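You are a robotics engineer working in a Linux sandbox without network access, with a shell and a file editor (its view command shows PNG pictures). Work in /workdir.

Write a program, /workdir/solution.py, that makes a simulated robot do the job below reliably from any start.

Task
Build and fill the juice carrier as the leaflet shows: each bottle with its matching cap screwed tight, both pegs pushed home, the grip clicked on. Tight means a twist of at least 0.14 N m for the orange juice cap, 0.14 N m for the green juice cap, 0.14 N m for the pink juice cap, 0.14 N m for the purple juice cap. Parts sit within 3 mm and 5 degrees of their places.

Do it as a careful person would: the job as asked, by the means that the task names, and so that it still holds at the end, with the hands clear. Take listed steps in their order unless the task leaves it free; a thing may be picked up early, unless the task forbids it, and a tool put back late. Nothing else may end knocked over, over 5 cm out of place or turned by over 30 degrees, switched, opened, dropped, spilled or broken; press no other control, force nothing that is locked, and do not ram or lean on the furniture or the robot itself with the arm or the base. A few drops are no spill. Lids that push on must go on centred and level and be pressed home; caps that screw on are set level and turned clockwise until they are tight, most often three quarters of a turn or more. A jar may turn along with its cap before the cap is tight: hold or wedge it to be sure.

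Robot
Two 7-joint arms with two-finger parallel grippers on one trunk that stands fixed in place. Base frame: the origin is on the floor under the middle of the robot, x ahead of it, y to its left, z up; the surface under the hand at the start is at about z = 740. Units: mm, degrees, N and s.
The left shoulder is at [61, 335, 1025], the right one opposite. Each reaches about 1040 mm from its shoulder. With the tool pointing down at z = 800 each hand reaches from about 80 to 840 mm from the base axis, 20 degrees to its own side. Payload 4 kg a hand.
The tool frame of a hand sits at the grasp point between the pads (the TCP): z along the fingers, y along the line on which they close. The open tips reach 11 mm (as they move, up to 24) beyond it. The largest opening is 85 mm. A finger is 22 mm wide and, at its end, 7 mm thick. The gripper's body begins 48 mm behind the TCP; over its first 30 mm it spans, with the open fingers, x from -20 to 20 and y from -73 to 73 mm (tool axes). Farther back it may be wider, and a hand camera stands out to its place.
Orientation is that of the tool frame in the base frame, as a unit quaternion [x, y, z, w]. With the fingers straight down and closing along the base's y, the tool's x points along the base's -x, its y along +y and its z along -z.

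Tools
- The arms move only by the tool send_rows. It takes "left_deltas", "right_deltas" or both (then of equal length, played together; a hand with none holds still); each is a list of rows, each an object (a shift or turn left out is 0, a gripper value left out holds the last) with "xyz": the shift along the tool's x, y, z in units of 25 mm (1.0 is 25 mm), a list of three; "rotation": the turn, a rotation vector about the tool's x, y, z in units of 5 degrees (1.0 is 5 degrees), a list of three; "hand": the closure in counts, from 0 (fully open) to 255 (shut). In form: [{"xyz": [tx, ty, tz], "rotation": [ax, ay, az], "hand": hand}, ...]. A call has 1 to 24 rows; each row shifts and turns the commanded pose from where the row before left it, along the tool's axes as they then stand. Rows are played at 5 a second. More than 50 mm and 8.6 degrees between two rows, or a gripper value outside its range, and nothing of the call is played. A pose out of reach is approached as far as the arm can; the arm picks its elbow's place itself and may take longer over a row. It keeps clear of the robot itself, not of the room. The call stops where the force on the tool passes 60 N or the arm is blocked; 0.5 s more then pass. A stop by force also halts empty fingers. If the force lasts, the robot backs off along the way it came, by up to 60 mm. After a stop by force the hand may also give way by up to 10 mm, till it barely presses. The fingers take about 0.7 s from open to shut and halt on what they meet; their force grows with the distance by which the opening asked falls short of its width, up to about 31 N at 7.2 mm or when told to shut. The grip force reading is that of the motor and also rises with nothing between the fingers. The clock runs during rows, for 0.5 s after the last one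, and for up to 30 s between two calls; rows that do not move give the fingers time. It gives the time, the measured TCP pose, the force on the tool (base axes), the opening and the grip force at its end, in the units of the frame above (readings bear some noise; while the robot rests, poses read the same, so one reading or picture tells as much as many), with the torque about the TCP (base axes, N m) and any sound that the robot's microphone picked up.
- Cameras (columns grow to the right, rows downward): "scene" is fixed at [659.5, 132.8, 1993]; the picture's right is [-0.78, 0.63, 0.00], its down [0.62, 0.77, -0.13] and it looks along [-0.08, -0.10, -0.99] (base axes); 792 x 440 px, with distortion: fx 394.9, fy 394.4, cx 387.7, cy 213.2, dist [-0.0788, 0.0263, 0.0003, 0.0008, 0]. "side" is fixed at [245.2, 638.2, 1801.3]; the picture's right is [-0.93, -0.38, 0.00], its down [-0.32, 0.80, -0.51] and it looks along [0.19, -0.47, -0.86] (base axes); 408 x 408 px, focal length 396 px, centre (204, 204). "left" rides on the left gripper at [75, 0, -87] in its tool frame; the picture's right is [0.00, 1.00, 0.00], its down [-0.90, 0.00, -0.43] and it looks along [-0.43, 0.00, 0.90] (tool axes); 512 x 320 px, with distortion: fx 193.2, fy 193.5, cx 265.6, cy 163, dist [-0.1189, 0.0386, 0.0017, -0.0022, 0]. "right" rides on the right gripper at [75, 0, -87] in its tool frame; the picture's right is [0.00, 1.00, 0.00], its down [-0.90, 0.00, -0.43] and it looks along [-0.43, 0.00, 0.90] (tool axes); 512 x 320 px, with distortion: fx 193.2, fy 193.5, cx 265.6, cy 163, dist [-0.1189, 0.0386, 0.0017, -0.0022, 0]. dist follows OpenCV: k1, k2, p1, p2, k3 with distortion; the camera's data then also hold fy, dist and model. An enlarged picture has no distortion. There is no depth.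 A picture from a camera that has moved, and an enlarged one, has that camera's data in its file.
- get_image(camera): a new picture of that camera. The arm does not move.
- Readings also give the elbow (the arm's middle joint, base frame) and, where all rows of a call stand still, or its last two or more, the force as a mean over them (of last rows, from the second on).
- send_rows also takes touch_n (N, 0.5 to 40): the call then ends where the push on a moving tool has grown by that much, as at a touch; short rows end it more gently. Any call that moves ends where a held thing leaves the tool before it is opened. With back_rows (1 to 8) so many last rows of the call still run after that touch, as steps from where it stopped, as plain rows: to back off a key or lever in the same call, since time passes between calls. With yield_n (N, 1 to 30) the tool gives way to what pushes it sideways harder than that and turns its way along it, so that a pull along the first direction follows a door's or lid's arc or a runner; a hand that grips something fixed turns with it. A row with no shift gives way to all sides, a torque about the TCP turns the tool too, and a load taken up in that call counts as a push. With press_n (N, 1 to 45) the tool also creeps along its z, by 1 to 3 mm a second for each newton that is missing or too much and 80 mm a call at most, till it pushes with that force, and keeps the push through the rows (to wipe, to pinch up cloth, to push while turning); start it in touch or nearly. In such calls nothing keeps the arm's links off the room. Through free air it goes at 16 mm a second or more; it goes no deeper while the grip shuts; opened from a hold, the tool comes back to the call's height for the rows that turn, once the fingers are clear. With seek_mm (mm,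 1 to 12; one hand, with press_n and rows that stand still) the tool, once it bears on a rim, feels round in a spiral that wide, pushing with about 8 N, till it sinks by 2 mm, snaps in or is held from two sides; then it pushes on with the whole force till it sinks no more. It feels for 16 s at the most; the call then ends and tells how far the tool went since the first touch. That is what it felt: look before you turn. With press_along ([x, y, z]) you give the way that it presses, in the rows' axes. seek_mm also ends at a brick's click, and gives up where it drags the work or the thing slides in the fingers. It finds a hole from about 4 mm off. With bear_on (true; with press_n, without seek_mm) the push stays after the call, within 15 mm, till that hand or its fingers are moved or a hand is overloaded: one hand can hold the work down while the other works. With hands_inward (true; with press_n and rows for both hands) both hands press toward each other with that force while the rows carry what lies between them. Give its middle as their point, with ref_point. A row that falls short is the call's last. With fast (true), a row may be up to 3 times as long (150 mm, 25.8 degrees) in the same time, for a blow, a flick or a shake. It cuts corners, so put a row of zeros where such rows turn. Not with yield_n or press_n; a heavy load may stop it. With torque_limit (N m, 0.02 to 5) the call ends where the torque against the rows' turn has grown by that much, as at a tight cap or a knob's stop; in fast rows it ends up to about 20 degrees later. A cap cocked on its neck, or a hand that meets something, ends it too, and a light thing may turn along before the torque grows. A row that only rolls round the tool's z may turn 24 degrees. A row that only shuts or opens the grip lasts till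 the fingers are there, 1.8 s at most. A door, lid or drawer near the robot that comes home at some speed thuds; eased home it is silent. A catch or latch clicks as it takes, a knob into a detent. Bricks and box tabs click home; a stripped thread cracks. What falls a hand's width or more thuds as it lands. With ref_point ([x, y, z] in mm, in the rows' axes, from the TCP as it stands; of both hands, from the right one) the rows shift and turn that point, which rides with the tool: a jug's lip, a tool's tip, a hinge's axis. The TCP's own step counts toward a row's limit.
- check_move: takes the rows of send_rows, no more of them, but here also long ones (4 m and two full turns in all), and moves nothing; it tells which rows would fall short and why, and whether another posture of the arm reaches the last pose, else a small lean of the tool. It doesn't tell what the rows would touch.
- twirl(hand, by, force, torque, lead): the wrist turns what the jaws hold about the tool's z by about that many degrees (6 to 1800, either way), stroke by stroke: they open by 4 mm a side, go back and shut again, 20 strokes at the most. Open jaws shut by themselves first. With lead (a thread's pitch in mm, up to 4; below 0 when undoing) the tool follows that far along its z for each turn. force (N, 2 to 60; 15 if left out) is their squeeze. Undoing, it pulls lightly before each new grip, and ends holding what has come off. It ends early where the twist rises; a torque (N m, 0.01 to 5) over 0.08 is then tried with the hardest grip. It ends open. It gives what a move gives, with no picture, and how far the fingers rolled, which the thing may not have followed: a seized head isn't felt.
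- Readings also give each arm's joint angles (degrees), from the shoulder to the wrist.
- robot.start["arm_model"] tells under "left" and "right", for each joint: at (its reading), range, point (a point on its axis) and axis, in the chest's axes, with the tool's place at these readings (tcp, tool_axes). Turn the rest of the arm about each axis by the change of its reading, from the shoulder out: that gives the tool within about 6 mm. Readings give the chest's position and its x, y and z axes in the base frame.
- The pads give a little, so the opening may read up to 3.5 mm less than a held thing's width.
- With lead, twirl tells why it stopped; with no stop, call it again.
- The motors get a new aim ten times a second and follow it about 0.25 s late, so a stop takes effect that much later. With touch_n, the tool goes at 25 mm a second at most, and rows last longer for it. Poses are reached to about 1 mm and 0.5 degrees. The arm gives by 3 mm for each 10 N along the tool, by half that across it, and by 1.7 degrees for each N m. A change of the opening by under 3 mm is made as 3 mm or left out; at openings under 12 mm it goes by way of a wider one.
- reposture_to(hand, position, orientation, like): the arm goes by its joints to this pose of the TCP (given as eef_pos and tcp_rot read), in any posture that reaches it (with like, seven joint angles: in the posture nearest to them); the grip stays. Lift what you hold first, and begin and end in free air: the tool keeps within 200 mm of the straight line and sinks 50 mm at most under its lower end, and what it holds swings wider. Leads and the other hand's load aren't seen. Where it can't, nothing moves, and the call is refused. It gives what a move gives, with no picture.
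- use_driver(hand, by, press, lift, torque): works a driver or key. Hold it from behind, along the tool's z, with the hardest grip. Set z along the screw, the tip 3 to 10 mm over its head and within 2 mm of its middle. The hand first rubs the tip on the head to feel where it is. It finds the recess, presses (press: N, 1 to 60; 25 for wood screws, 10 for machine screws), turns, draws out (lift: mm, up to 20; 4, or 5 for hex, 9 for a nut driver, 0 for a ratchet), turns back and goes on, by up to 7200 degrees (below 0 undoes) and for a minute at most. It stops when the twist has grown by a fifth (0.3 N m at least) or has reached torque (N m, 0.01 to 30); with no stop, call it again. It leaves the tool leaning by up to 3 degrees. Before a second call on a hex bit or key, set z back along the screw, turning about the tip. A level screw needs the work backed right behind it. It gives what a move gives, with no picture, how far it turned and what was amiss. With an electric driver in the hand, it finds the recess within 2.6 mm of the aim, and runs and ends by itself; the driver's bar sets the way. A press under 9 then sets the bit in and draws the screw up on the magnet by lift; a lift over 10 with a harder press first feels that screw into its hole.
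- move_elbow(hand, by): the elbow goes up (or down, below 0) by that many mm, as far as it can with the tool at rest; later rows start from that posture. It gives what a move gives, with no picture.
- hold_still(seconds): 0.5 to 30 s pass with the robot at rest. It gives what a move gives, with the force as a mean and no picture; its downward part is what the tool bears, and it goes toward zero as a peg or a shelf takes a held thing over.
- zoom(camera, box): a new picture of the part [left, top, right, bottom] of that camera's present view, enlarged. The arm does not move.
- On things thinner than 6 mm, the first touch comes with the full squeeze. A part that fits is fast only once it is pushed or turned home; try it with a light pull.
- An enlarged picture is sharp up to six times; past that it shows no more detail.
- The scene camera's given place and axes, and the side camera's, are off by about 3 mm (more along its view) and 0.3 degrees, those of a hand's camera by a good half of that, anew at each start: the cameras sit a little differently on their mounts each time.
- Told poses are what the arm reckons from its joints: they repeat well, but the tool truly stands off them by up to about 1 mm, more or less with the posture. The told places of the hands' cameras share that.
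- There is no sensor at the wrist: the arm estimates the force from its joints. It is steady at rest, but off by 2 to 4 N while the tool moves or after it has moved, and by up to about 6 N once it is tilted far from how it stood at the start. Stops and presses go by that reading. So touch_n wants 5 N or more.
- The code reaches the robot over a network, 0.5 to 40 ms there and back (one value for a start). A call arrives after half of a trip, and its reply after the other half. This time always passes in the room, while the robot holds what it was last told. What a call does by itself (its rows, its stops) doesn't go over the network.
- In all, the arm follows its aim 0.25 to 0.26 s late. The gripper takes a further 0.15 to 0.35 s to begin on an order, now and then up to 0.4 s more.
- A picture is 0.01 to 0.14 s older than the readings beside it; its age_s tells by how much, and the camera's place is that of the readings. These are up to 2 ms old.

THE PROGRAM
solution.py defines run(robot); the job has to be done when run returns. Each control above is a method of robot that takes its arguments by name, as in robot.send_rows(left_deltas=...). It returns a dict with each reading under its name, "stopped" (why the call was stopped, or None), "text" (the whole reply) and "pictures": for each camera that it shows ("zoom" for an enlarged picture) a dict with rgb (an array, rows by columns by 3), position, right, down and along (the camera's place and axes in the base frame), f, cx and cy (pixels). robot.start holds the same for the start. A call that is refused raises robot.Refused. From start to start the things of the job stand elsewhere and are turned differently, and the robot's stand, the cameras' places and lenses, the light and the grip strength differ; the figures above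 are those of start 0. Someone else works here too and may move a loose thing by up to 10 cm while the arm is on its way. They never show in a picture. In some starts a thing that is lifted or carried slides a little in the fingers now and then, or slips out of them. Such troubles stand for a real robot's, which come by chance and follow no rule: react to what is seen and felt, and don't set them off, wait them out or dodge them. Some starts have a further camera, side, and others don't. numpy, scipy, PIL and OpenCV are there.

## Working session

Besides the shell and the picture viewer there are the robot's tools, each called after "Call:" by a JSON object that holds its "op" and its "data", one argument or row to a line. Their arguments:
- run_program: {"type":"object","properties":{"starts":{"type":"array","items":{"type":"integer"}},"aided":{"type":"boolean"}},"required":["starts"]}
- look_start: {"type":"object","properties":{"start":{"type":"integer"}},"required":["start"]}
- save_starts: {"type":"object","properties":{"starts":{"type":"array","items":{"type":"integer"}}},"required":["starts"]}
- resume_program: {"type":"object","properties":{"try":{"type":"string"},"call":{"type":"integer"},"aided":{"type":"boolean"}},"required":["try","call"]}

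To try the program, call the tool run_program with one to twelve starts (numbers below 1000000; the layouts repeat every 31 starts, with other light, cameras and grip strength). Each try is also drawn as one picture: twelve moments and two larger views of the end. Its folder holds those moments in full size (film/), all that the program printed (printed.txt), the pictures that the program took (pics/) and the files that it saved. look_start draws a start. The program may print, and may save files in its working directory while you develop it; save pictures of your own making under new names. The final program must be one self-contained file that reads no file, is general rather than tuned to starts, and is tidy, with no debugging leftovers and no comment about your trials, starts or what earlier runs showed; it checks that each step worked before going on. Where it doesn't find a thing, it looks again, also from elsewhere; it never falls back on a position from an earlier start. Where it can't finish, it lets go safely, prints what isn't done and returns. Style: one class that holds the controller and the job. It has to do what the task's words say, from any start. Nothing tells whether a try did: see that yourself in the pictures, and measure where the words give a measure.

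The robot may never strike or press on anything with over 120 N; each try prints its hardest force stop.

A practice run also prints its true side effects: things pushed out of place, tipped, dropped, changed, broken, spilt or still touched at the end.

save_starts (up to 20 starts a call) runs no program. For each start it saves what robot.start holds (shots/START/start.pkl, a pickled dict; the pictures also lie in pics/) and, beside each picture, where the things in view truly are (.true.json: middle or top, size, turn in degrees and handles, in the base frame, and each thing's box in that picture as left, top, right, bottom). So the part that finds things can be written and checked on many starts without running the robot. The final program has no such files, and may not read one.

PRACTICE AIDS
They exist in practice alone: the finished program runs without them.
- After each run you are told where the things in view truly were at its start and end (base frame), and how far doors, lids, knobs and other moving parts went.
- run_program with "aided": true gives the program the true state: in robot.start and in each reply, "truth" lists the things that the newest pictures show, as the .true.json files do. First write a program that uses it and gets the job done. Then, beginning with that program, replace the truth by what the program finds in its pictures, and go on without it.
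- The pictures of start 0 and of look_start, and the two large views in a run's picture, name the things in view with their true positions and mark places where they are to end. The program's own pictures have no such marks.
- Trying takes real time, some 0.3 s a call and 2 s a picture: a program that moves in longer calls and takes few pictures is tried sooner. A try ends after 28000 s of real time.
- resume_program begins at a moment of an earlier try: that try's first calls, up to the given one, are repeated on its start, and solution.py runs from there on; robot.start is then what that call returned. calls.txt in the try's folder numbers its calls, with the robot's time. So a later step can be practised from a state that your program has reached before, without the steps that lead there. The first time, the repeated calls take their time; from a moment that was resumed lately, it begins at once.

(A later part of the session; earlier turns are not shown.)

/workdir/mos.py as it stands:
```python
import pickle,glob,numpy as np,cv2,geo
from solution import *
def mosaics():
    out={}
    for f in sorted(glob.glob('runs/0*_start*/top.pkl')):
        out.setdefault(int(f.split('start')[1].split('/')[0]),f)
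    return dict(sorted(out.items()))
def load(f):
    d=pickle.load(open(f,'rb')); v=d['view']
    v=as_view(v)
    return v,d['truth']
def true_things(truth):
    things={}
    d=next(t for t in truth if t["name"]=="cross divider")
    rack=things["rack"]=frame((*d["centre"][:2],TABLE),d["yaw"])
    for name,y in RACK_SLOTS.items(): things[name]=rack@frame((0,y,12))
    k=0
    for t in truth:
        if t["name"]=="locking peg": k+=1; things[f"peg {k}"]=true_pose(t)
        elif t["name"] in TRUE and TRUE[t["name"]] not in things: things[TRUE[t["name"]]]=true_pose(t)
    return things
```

```bash
cd /workdir; sed -n 270,520p src/e_job.py; cat src/dev.py src/x.py
```

```text
        else:
            raise Setback(f"the {name} does not go in")
        self.let_go(hand, hold["width"] + 8, 70)
        self.confirm(hand, name, seat)

    def free_seats(self, name, seats):
        taken = [place_of(inv(self.pose("base")) @ self.pose(other)) for other in self.built if kind_of(other) == kind_of(name)]
        return [seat for seat in seats if all(norm(place_of(seat) - place) > 25 for place in taken)]

    def fit_slat(self, name):
        height = 12 if "plain" in name else 42
        self.insert(name, self.free_seats(name, [frame((0, y, height)) for y in (62.25, -62.25)]), (78 - height,), 25 * Y)

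    def fit_divider(self, name):
        seat = frame(12 * Z, 90)
        if name in self.racked and abs((inv(self.pose("rack")) @ self.pose(name))[0, 3]) < 20:
            self.free_divider(seat)
        self.insert(name, [seat], (60, 8), 95 * X)

    def free_divider(self, seat):
        """Slides the divider along its slot till one end stands out far enough from the handle board to be gripped."""
        start, points, options = self.pose("divider"), self.obstacles("divider"), []
        for side in (-1, 1):
            end = start @ frame(42 * side * X)
            later = min(100, self.choose("divider", end, self.seats("divider", seat), GRASPS["divider"], 68)[0])
            for hand, pitch, roll in itertools.product(SIDE, (-20, -30, -40), (0, 8, -8)):
                pusher = frame((-72 * side, 0, 52)) @ turn(roll * X) @ grasp((0, 0, 0), 0, 0, 90, pitch)["pose"]
                cost = sum(strain(hand, tool) + max(0, 10 - self.clearance(tool, 0, points))
                           for tool in (start @ pusher, end @ pusher))
                options.append((cost + later + abs(roll) / 4, hand, side, pusher))
        _, hand, side, pusher = min(options, key=lambda option: option[0])
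        self.inspect(hand, "divider", start @ pusher @ frame(-85 * Z))
        start = self.pose("divider")
        ready = start @ frame(-7 * side * X) @ pusher
        self.slide(hand, ready @ frame(-45 * Z), gap=0)
        if not self.slide(hand, ready, 10, touch_n=8):
            raise Setback("the fingers met something beside the divider")
        self.slide(hand, start @ frame(42 * side * X) @ pusher, 6, touch_n=8)
        self.things["divider"] = start @ frame((inv(start) @ self.tool(hand) @ inv(pusher))[0, 3] * X)
        self.slide(hand, self.aim[hand] @ frame(-45 * Z))

    def fit_bottle(self, name):
        self.insert(name, [frame((*CELLS[name.split()[0]], 12))], (66, 8), 0 * X)

    def fit_cap(self, name):
        bottle = name.replace("cap", "bottle")
        seats = [self.pose(bottle) @ frame(CAP_HEIGHT * Z, yaw) for yaw in range(0, 360, 30)]
        hand, hold, goal = self.plan(name, seats, 20)
        seat = inv(self.pose(bottle)) @ goal
        self.take(hand, name, hold)
        for _ in range(3):
            self.line_up(hand, ["base", bottle], seat @ frame(27 * Z - 40 * hold["pose"][:3, 0]))
            goal = self.pose(bottle) @ seat
            self.carry(hand, goal @ frame(22 * Z))
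            if self.feed(hand, goal @ frame(4.5 * Z), (7.5,)) and self.screw_on(hand, goal):
                break
            self.slide(hand, frame(20 * Z) @ self.aim[hand], 3)
        else:
            raise Setback(f"the {name} does not screw on")
        self.let_go(hand, 50)
        self.things[name] = self.pose(bottle) @ seat
        self.built.append(name)
        self.inspect(hand, "base", self.aim[hand] @ frame(-50 * Z), 5, 6)

    def twirl(self, hand, **options):
        reply = self.call("twirl", hand=hand, force=20, **options)
        self.reset_aim(hand)
        self.set_gap(hand, 0)
        self.check_hold(hand)
        return reply

    def screw_on(self, hand, goal):
        """Turns the held cap till it is tight. If it does not run down to the goal, it is taken off again."""
        name = self.held[hand][0]
        self.lower(hand, goal @ frame(-3 * Z), 2)
        reply = self.twirl(hand, by=900, torque=0.2, lead=3.3)
        if not reply["stopped"] or reply["fingers rolled"] < 150 or self.pose(name)[2, 3] > goal[2, 3] + 5:
            self.twirl(hand, by=-600, lead=-3.3)
            return False
        # A last turn with the hardest grip; then back, so that the bottle stands square in its cell again.
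        self.call("send_rows", **{f"{hand}_deltas": [{}] * 3 + [{"rotation": [0, 0, 0.3]}] * 8}, press_n=8)
        self.reset_aim(hand)
        self.slide(hand, self.aim[hand] @ frame(-1.5 * Z, -8), 1)
        return True

    def fit_handle(self, name):
        self.insert(name, [frame(12 * Z)], (66, 30, 8), 60 * Z, lift=30)

    def wall(self, hand):
        """The base's pose, turned so that its x axis points out of the peg hole on that hand's side."""
        base = self.pose("base")
        return base @ frame(yaw=0 if base[1, 0] * SIDE[hand] > 0 else 180)

    def peg_in(self, hand):
        """The peg that is in the hole on that hand's side."""
        return next((peg for peg in PEGS if peg in self.built and (inv(self.wall(hand)) @ self.pose(peg))[0, 3] > 0), None)

    def stand_by(self, hand, x, gap, distance):
        """Brings the finger tips level with the peg hole, that far from touching at x. Returns the touching pose."""
        touching = self.wall(hand) @ grasp((x, 0, 59.5), gap, gap, 180, -25, inset=0)["pose"] @ frame(11 * X)
        clear, near = [frame(d * self.wall(hand)[:3, 0]) @ touching for d in (distance + 12, distance)]
        self.prepare(hand, clear)
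        self.travel(hand, clear @ frame(-60 * Z), gap)
        if not self.slide(hand, clear, 12, touch_n=8):
            raise Setback("the fingers met something beside the carrier")
        self.slide(hand, near, 6)
        return touching

    def squeeze(self, hand, home):
        """Pushes a peg till the tool is at that pose, while the other hand backs the carrier. Returns how far it is short."""
        other, inward = OTHER[hand], -self.wall(hand)[:3, 0]
        backing = self.stand_by(other, WALL, 44, 3)
        start = dict(self.aim)
        for advance in np.arange(3, 50, 2.5):
            free = self.slide_both({hand: frame(advance * inward) @ start[hand],
                                    other: frame(-advance * inward) @ start[other]}, 4)
            short = place_of(home - self.tool(hand) + self.tool(other) - backing) @ inward
            push = (self.force(other) - self.force(hand)) @ inward / 2
            if not free or short < -6 or push > (40 if 2 < short < 16 else 26):
                break
        self.slide_both({arm: self.tool(arm) for arm in SIDE}, 4)
        self.note("base", frame(place_of(self.tool(other) - backing) @ inward * inward) @ self.pose("base"))
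        self.slide(other, frame(12 * inward) @ self.aim[other], 6)
        self.slide(other, self.aim[other] @ frame(-60 * Z), 20)
        return short

    def fit_peg(self, name):
        """Pushes a peg into a free hole, with the hand on that side."""
        leftmost = max((peg for peg in PEGS if peg in self.things), key=lambda peg: self.pose(peg)[1, 3])
        hand = min(SIDE, key=lambda hand: (self.peg_in(hand) is not None, (hand == "left") != (name == leftmost)))
        seat = inv(self.pose("base")) @ self.wall(hand) @ frame(PEG_SEAT)
        _, hold, _ = self.plan(name, [self.pose("base") @ seat @ frame(10 * X)], 20, [hand])
        self.take(hand, name, hold)
        for _ in range(3):
            self.line_up(hand, ["base"], seat @ frame(32 * X))
            self.slide(hand, self.pose("base") @ seat @ frame(24 * X) @ inv(self.held[hand][1]), 3)
            self.lower(hand, self.pose("base") @ seat @ frame(12 * X), 1.5, 15)
            self.observe("base", self.picture(hand, self.corners(name, "base"), 3), 4, 3)
            if self.squeeze(hand, self.pose("base") @ seat @ inv(self.held[hand][1])) < 15:
                break
            self.slide(hand, frame(15 * self.pose(name)[:3, 0]) @ self.aim[hand], 3)
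        else:
            raise Setback(f"the {name} does not go in")
        self.let_go(hand, 30)
        self.built.append(name)

    def peg_standing_out(self, hand):
        """How far the peg on that hand's side is from home, as seen from straight above."""
        seat = self.wall(hand) @ frame(PEG_SEAT)
        self.reach(hand, upright_tool(hand, place_of(seat) + 180 * Z) @ frame(-75 * X))
        return self.misfit(hand, self.peg_in(hand), inv(self.pose("base")) @ seat)[0, 3]

    def press_pegs(self, name):
        """Looks at both pegs, and pushes with the shut fingers on one that is not home."""
        for hand in SIDE:
            distance = self.peg_standing_out(hand)
            if distance > 1.3:
                self.squeeze(hand, self.stand_by(hand, PEG_SEAT[0] + 8.75, 0, distance + 3))
                self.slide(hand, frame(12 * self.wall(hand)[:3, 0]) @ self.aim[hand], 6)
                self.slide(hand, self.aim[hand] @ frame(-60 * Z), 20)
                if self.peg_standing_out(hand) > 2.2:
                    raise Setback("a peg is not home")

    def fit_grip(self, name):
        self.sounds.clear()
        hand, hold, goal = self.plan(name, self.seats(name, frame(183 * Z)), 30)
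        seat = inv(self.pose("handle")) @ goal
        self.take(hand, name, hold)
        self.line_up(hand, ["base", "handle"], seat @ frame((0, 25, 24)))
        goal = self.pose("handle") @ seat
        self.carry(hand, goal @ frame(24 * Z))
        self.ease_in(hand, goal @ frame(17 * Z), 6, 0.8)
        if self.lower(hand, goal @ frame(-2 * Z), 2, 7) > 8:
            raise Setback("the grip does not go over the handle")
        self.let_go(hand, 28, 30)
        self.things[name] = goal
        self.built.append(name)

    def click_grip(self, name):
        """Presses the grip down with the shut fingers till it snaps in."""
        tips = [grasp((0, 0, 20), 0, 0, yaw, inset=0)["pose"] for yaw in (0, 180)]
        hand, tip = min(itertools.product(SIDE, tips), key=lambda option: strain(option[0], self.pose(name) @ option[1]))
        self.inspect(hand, name, self.pose(name) @ tip @ frame(-70 * Z), 2, 2)
        pusher = self.pose(name) @ tip
        self.slide(hand, pusher @ frame(-30 * Z), gap=0)
        self.slide(hand, pusher @ frame(-5 * Z), 10)
        for depth in range(0, 42, 3):
            self.aim[hand], rows = pusher @ frame(depth * Z), rows_along(self.aim[hand], [pusher @ frame(depth * Z)])
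            if self.call("send_rows", **{f"{hand}_deltas": rows})["stopped"]:
                self.reset_aim(hand)
            if self.reading["stopped"] or self.force(hand)[2] > (20 if self.sounds else 50):
                break
        self.slide(hand, pusher @ frame(-70 * Z), 15)
        if not self.sounds:
            raise Setback("the grip did not click")

    # -------------------------------------------------------------- the job

    def recover(self):
        """After a setback: puts back what is held and draws the hands back."""
        for hand in SIDE:
            self.reset_aim(hand)
            if self.held[hand]:
                name = self.held[hand][0]
                self.set_down(hand, self.origin)
                if name in RACK_SLOTS and self.origin[2, 3] > self.table + 6:
                    self.racked.append(name)
            elif self.aim[hand][2, 3] < self.table + 220:
                self.slide(hand, within_reach(hand, self.aim[hand] @ frame(-50 * Z)), 20)

    def steps(self):
        """The steps that are still to do, in the leaflet's order: title, the thing that it needs, and method."""
        parts = [(f"{colour} slat {k}", self.fit_slat) for colour in ("plain", "green") for k in (1, 2)]
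        parts += [("divider", self.fit_divider), *[(f"{colour} bottle", self.fit_bottle) for colour in CELLS]]
        parts += [*[(f"{colour} cap", self.fit_cap) for colour in CELLS], ("handle", self.fit_handle)]
        parts += [(peg, self.fit_peg) for peg in PEGS]
        steps = [("placing the base", "base", self.place_base), *[(name, name, step) for name, step in parts],
                 ("pressing the pegs", "base", self.press_pegs),
                 ("grip", "grip", self.fit_grip), ("clicking the grip", "grip", self.click_grip)]
        return [step for step in steps if step[0] not in self.built + self.finished]

    def attempt(self, title, action):
        try:
            action()
        except (Setback, self.robot.Refused) as trouble:
            print(f"{title}: {trouble}")
            return False
        return True

    def do_step(self, title, name, step):
        self.survey(name)
        step(name)
        self.absent.clear()
        if title != name:
            self.finished.append(title)

    def run(self):
        setbacks = []
        while self.steps():
            title, name, step = self.steps()[0]
            if not self.attempt(title, lambda: self.do_step(title, name, step)):
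                setbacks.append(title)
                recovered = any(self.attempt("drawing back", self.recover) for _ in range(3))
                if not recovered or setbacks.count(title) > 4:
                    break
        for hand in SIDE:
            self.attempt("clearing the hands", lambda: self.park(hand))
        print("Not done:", ", ".join(step[0] for step in self.steps())) if self.steps() else print("The carrier is done.")


# ================================================================== development only
import pickle, os, time, glob, traceback
TRUE = {"carrier base": "base", "cross divider": "divider", "handle board": "handle", "mango juice bottle": "orange bottle",
        "lime juice bottle": "green bottle", "guava juice bottle": "pink bottle", "grape juice bottle": "purple bottle",
        "orange juice cap": "orange cap", "green juice cap": "green cap", "pink juice cap": "pink cap", "purple juice cap": "purple cap"}

def true_pose(t):
    return frame(t["centre"], t["yaw"]) @ frame((10.25 * (t["name"] == "locking peg"), 0, -t["size"][2] / 2))

def log(*a):
    with open("log.txt", "a") as f: print(*a, file=f)

def slim(view):
    return {k: v for k, v in view.items() if k not in ("tones", "colours", "paints", "vacant", "covers")}

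class Dev(CarrierJob):
    n = 0
    ncalls = 0
    stop_before = None
    def call(self, control, **a):
        self.ncalls += 1
        r = super().call(control, **a)
        odd = [l for l in r["text"].split("\n") if not l.startswith(("clock", "left_", "right_", "chest", "picture", "stopped")) and l.strip() and "joints allow" not in l and "stops so far" not in l]
        if control == "reposture_to": log(f"   [{self.ncalls}] reposture", a["hand"], np.round(a["like"]), r[a["hand"] + "_joint angles"], r["stopped"], odd)
        if control == "twirl": log(f"   [{self.ncalls}] twirl", a["by"], r["stopped"], r.get("fingers rolled"), odd[:3])
        if control == "send_rows":
            hands = [h for h in SIDE if h + "_deltas" in a]
            if len(hands) == 2 or "press_n" in a: log(f"   [{self.ncalls}] press", [(r[h + "_eef_pos"], r[h + "_wrist_force"], r[h + "_moment"][2]) for h in hands])
            if r["stopped"] or odd:
                log(f"   [{self.ncalls}]", str(r["stopped"])[:150].replace("the force on the tool changed by as much as was asked", "TOUCH")[:90], str(odd)[:200], [r[h + "_joint angles"] for h in hands] if "touch_n" not in a else "")
        if r.get("truth") and a.get("camera") == "scene" and control == "get_image": self.truth = r["truth"]
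        return r

    def set_gap(self, hand, gap):
        super().set_gap(hand, gap)
        if gap == 0: log(f"   [{self.ncalls}] shut {hand}", self.gap(hand), self.force(hand))

    def lower(self, hand, goal, *a, **k):
        r = super().lower(hand, goal, *a, **k)
        log(f"   [{self.ncalls}] lower short {r:.1f}", self.force(hand))
        return r

    def squeeze(self, hand, home):
        r = super().squeeze(hand, home)
        log(f"   [{self.ncalls}] squeeze short {r:.1f}")
        return r

    def take(self, hand, name, hold, *a):
        log(f"   take {name} {hand}", tool_numbers(hand, self.pose(name) @ hold["pick"]).round(), posture(hand, self.pose(name) @ hold["pick"]).round())
        super().take(hand, name, hold, *a)

    def calibrate(self, hand):
        super().calibrate(hand)
        e = inv(frame(place_of(self.mount[hand]))) @ self.mount_error[hand] @ frame(place_of(self.mount[hand]))
        log("   calibrated", hand, place_of(e).round(1), rotvec_of(e).round(2), place_of(self.pose("base")).round(1))

    def overview(self):
        v = super().overview()
        self.n += 1
        cv2.imwrite(f"f{self.n:03d}_top.jpg", v["rgb"][:, :, ::-1])
        if not os.path.exists("top.pkl") and not self.built: pickle.dump({"view": slim(v), "truth": getattr(self, "truth", [])}, open("top.pkl", "wb"))
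        self.finds = [f"  f{self.n:03d} top:"]
        return v

    def found(self, name, view, pose, merit):
        old = self.things.get(name)
        d = 999 if old is None else norm(place_of(old) - place_of(pose))
        self.finds.append(f"{name[:2]}{name.split()[-1][0]} {merit:.2f}" + (f" AT {place_of(pose).round().astype(int).tolist()} {yaw_of(pose):.0f} d{d:.0f}" if d > 6 else ""))

    def survey(self, name):
        self.finds = []
        try: super().survey(name)
        finally:
            log(*self.finds)
            self.tell()

    def tell(self):
        now = {}
        for t in getattr(self, "truth", []):
            k = t["name"]
            while k in now: k += "+"
            now[k] = (*[int(v) for v in t["centre"]], int(t["yaw"]), t.get("tilt"))
        old = getattr(self, "told", {})
        ch = [f"{k} {v}" for k, v in now.items() if k in old and (norm(np.subtract(v[:3], old[k][:3])) > 1.5 or abs(wrap(v[3] - old[k][3])) > 1 or v[4] != old[k][4])]
        if ch: log("  truth:", "; ".join(ch))
        self.told = now

    def seen(self, name, view, res):
        im = cv2.resize(view["rgb"], None, fx=2, fy=2, interpolation=cv2.INTER_CUBIC).copy()
        for v, P, uv, n, w in res["matches"]:
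            if v is view:
                q = project(view, apply(res["pose"], P))
                for a, b, nn, ww in zip(q, uv, n, w):
                    ok = abs((a - b) @ nn) < 1 and ww > 0.01
                    cv2.circle(im, tuple(int(round(t * 16)) for t in (a + 0.5) * 2 - 0.5), 18, (0, 255, 255) if ok else (255, 0, 0), -1, cv2.LINE_AA, 4)
        self.n += 1
        cv2.imwrite(f"f{self.n:03d}_{name.replace(' ', '_')}.jpg", im[:, :, ::-1])
        old = self.pose(name)
        d = inv(old) @ res["pose"]
        with open(f"f{self.n:03d}.pkl", "wb") as f:
            pickle.dump({"name": name, "view": slim(view), "old": old, "new": res["pose"], "things": dict(self.things), "held": dict(self.held), "tools": {h: self.tool(h) for h in SIDE}, "gaps": {h: self.gap(h) for h in SIDE}}, f)
        who = traceback.extract_stack()[-2].name
        who = traceback.extract_stack()[-4].name if who == "refine" else who
        log(f"  f{self.n:03d} {who} {name}: sup {res['support']:.2f}/{res['count']} col {res.get('share', -1):.2f} at {place_of(res['pose']).round(1)} {yaw_of(res['pose']):.1f} d {place_of(d).round(1)} {rotvec_of(d).round(1)}")

    def state(self):
        s = {k: v for k, v in self.__dict__.items() if k not in ("robot", "lens")}
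        s["reading"] = {k: v for k, v in self.reading.items() if k != "pictures"}
        s["lens"] = {c: {**slim(l), "rgb": np.zeros(l["rgb"].shape[:2] + (0,))} for c, l in self.lens.items()}
        return s

    def mark(self, label):
        log(f"== {label} call {self.ncalls} clock {self.reading['clock']} real {time.time() - T0:.0f} cpu {time.process_time():.0f}")
        with open(f"state_{self.reading['clock']:.1f}_{self.ncalls}.pkl", "wb") as f:
            pickle.dump(self.state(), f)

    def attempt(self, title, action):
        self.mark(title)
        if title == self.stop_before: raise SystemExit
        def loud():
            try: action()
            except Exception as e:
                log("!!", title, repr(e)); raise
        return super().attempt(title, loud)

T0 = time.time()

def make(robot):
    if robot.start["clock"] == 0: return Dev(robot)
    files = [f for f in glob.glob("/workdir/runs/*/state_*.pkl") if abs(float(f.split("_")[-2]) - robot.start["clock"]) < 6]
    for f in sorted(files, key=lambda f: (round(abs(float(f.split("_")[-2]) - robot.start["clock"])), -os.path.getmtime(f))):
        s = pickle.load(open(f, "rb"))
        if all(norm(np.subtract(s["reading"][k], robot.start[k])) < 3 for k in ("left_eef_pos", "right_eef_pos")):
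            job = Dev.__new__(Dev)
            job.__dict__.update(s); job.robot = robot; job.reading.update(robot.start); job.stop_before = None
            log("resumed", f)
            return job
    raise RuntimeError("no state")


def run(robot):
    make(robot).run()
```

```bash
cd /workdir; cat dry.py t16.py ed.py lg.sh sheet.py; ls runs | tail -8; python3 -c "
import cv2, numpy as np
a=cv2.imread('start0/pics/000_scene.png'); b=cv2.imread('start0/pics/000_side.png')
b=cv2.resize(b,(440,440)); cv2.imwrite('tmp/a.png', np.hstack([a,b]))"
```

```text
import sys,time
from mos import *
L=pickle.load(open('tmp/layouts_all.pkl','rb'))
class Dry(CarrierJob):
    def __init__(s,lay):
        s.table=TABLE; s.things=dict(lay); s.racked=list(RACK_SLOTS); s.built=[]; s.held={h:None for h in SIDE}; s.log=[]; s.finished=[]; s.scene_error=1
        for b,y in RACK_SLOTS.items(): s.things[b]=lay['rack']@frame((0,y,12))
        s.mount_error={'left':1}; s.aim={h:np.eye(4) for h in SIDE}
    def survey(s,w): pass
    def calibrate(s,h): pass
    def choose(s,*a,**k):
        r=super().choose(*a,**k); s.last=r; return r
    def relocate(s,name,hand,hold,goal):
        if hand is None: raise Setback('no way to move '+name)
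        s.log.append(f"<{name} {hand[0]} {s.last[0]:.0f} {place_of(s.things[name])[:2].round().astype(int).tolist()}>{place_of(goal)[:2].astype(int).tolist()}>"); s.things[name]=goal
    def do(s,name,goals,rise,hands=SIDE):
        hand,hold,goal=s.plan(name,goals,rise,hands)
        s.log.append(f"{name[:2]}{name.split()[-1][0]}:{hand[0]}{s.last[0]:.0f}"+('L' if is_level(goal@hold['pose']) else ''))
        s.things[name]=goal; s.built.append(name); s.racked=[n for n in s.racked if n!=name]
    def insert(s,name,seats,mouths,aside,hands=SIDE,lift=25): s.do(name,s.seats(name,*seats),mouths[0]+8)
    def inspect(s,hand,name,tool,*a): s.log.append(f"push:{hand[0]}{strain(hand,tool@frame(85*Z)):.0f}"); s.tl=tool
    def slide(s,hand,goal,*a,**k): 
        if k.get('touch_n'): s.tl=goal
        return True
    def tool(s,hand): return s.tl
    def fit_cap(s,name):
        b=name.replace('cap','bottle'); s.do(name,[s.pose(b)@frame(CAP_HEIGHT*Z,y) for y in range(0,360,30)],20)
        p=s.pose('base'); s.note('base',p@frame(yaw=-5.5))
    def fit_peg(s,name):
        leftmost = max((peg for peg in PEGS if peg in s.things), key=lambda peg: s.pose(peg)[1, 3])
        hand = min(SIDE, key=lambda hand: (s.peg_in(hand) is not None, (hand == "left") != (name == leftmost)))
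        s.do(name,[s.wall(hand)@frame(PEG_SEAT+10*X)],20,[hand])
        o=OTHER[hand]; b=s.wall(o) @ grasp((WALL, 0, 59.5), 44, 44, 180, -25, inset=0)["pose"] @ frame(11 * X)
        look=upright_tool(hand, place_of(s.wall(hand)@frame(PEG_SEAT)) + 180 * Z) @ frame(-75 * X)
        s.log.append(f"(b{strain(o,b):.0f},{strain(o,frame(15*s.wall(o)[:3,0])@b@frame(-60*Z)):.0f},c{s.clearance(b,44,s.obstacles('base',*s.built)):.0f} l{strain(hand,look):.0f})")
    def press_pegs(s,_): pass
    def click_grip(s,_): pass
    def fit_grip(s,name): s.do(name,s.seats(name,frame(183*Z)),30)
if __name__=='__main__':
  for k in ([int(a) for a in sys.argv[1:]] or sorted(L)):
    j=Dry(L[k]); t=time.time()
    for _,name,step in j.steps():
        if name not in j.things: j.log.append('?'+name); continue
        try: step(name)
        except Setback as e: j.log.append(f"!!{e}!!"); del j.things[name]; j.racked=[n for n in j.racked if n!=name]
    print(k,' '.join(j.log),f"{time.time()-t:.0f}s",flush=True)
import pickle,glob,numpy as np,cv2,geo
from solution import *
import solution as S
np.set_printoptions(precision=2,suppress=True,linewidth=200)
def load(f):
    d=pickle.load(open(f,'rb')); v=d['view']
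    pose=v['pose']; w=as_view({k:x for k,x in v.items() if k!='pose'}); w['pose']=pose
    hand=min(SIDE,key=lambda h:norm(place_of(d['tools'][h])-place_of(pose)))
    w['covers']=[(finger_cover(d['gaps'][hand]),d['tools'][hand])]
    return d,w,hand
if __name__=='__main__':
  ims=[]
  for run in ('031_start1','031_start2'):
    for l in open(f'runs/{run}/log.txt'):
        if 'check_load' in l and ' cap' in l:
            k=l.split()[0]; d,v,hand=load(f'runs/{run}/{k}.pkl'); tool=d['tools'][hand]
            print(run,k,d['name'],hand,'old in tool',place_of(inv(tool)@d['old']),'new',place_of(inv(tool)@d['new']), rotvec_of(inv(d['old'])@d['new']), 'f',round(v['f']))
            for r,h,bev in ((18.5,14,0.5),(18.2,14,0.5),(18.5,14,1.5),(18.0,14,1.0)):
                m=shape(np.vstack([ring(r, 0, n=48), ring(r, h, n=48)]), spacing=1.0,bevel=bev)
                res=fit(m,d['old'],[v],(1.5,.4,1.5,.4,2,.4),tool)
                print('    ',r,h,bev,place_of(inv(tool)@res['pose'])-place_of(inv(tool)@d['old']),round(res['support'],2))
            uv=project(v,apply(d['old'],MODELS['cap']['corners'])); lo=(uv.min(0)-12).astype(int); hi=(uv.max(0)+12).astype(int)
            im=cv2.resize(v['rgb'][lo[1]:hi[1],lo[0]:hi[0]],None,fx=5,fy=5,interpolation=cv2.INTER_CUBIC).copy()
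            for p in uv: cv2.circle(im,tuple(int(t) for t in (p-lo+0.5)*5),1,(255,255,0),-1)
            ims.append(cv2.resize(im,(500,500)))
  geo.save('tmp/a.png',geo.tile(ims[:9],3))
def sub(path, old, new, count=1):
    s=open(path).read()
    assert old in s, (path, old[:60])
    open(path,'w').write(s.replace(old,new,count))
def between(path, a, b, new):
    s=open(path).read()
    i=s.index(a); j=s.index(b,i+1)
    open(path,'w').write(s[:i]+new+s[j:])
#!/bin/bash
# short digest of a run's log
for d in "$@"; do echo "#### $d: $(cat runs/$d/printed.txt | grep -v 'force stop' | head -12 | cut -c1-160 | tr '\n' '|')"; tail -1 runs/$d/log.txt; grep -E '^!!' runs/$d/log.txt | cut -c1-160 | head -12; done
import sys,glob,cv2,numpy as np,geo
d=sys.argv[1]; ims=[]
for k in sys.argv[2:]:
    f=glob.glob(f'{d}/f{int(k):03d}_*.jpg')[0]; im=cv2.imread(f)[:,:,::-1]
    im=cv2.resize(im,(768,int(768*im.shape[0]/im.shape[1])),interpolation=cv2.INTER_AREA).copy(); cv2.putText(im,f.split('/')[-1],(5,20),0,0.6,(255,0,255),2); ims.append(im)
geo.save('tmp/a.png',geo.tile(ims,2))
030_start9
031_start1
031_start2
032_start1
033_start0
033_start3
033_start5
033_start6
```

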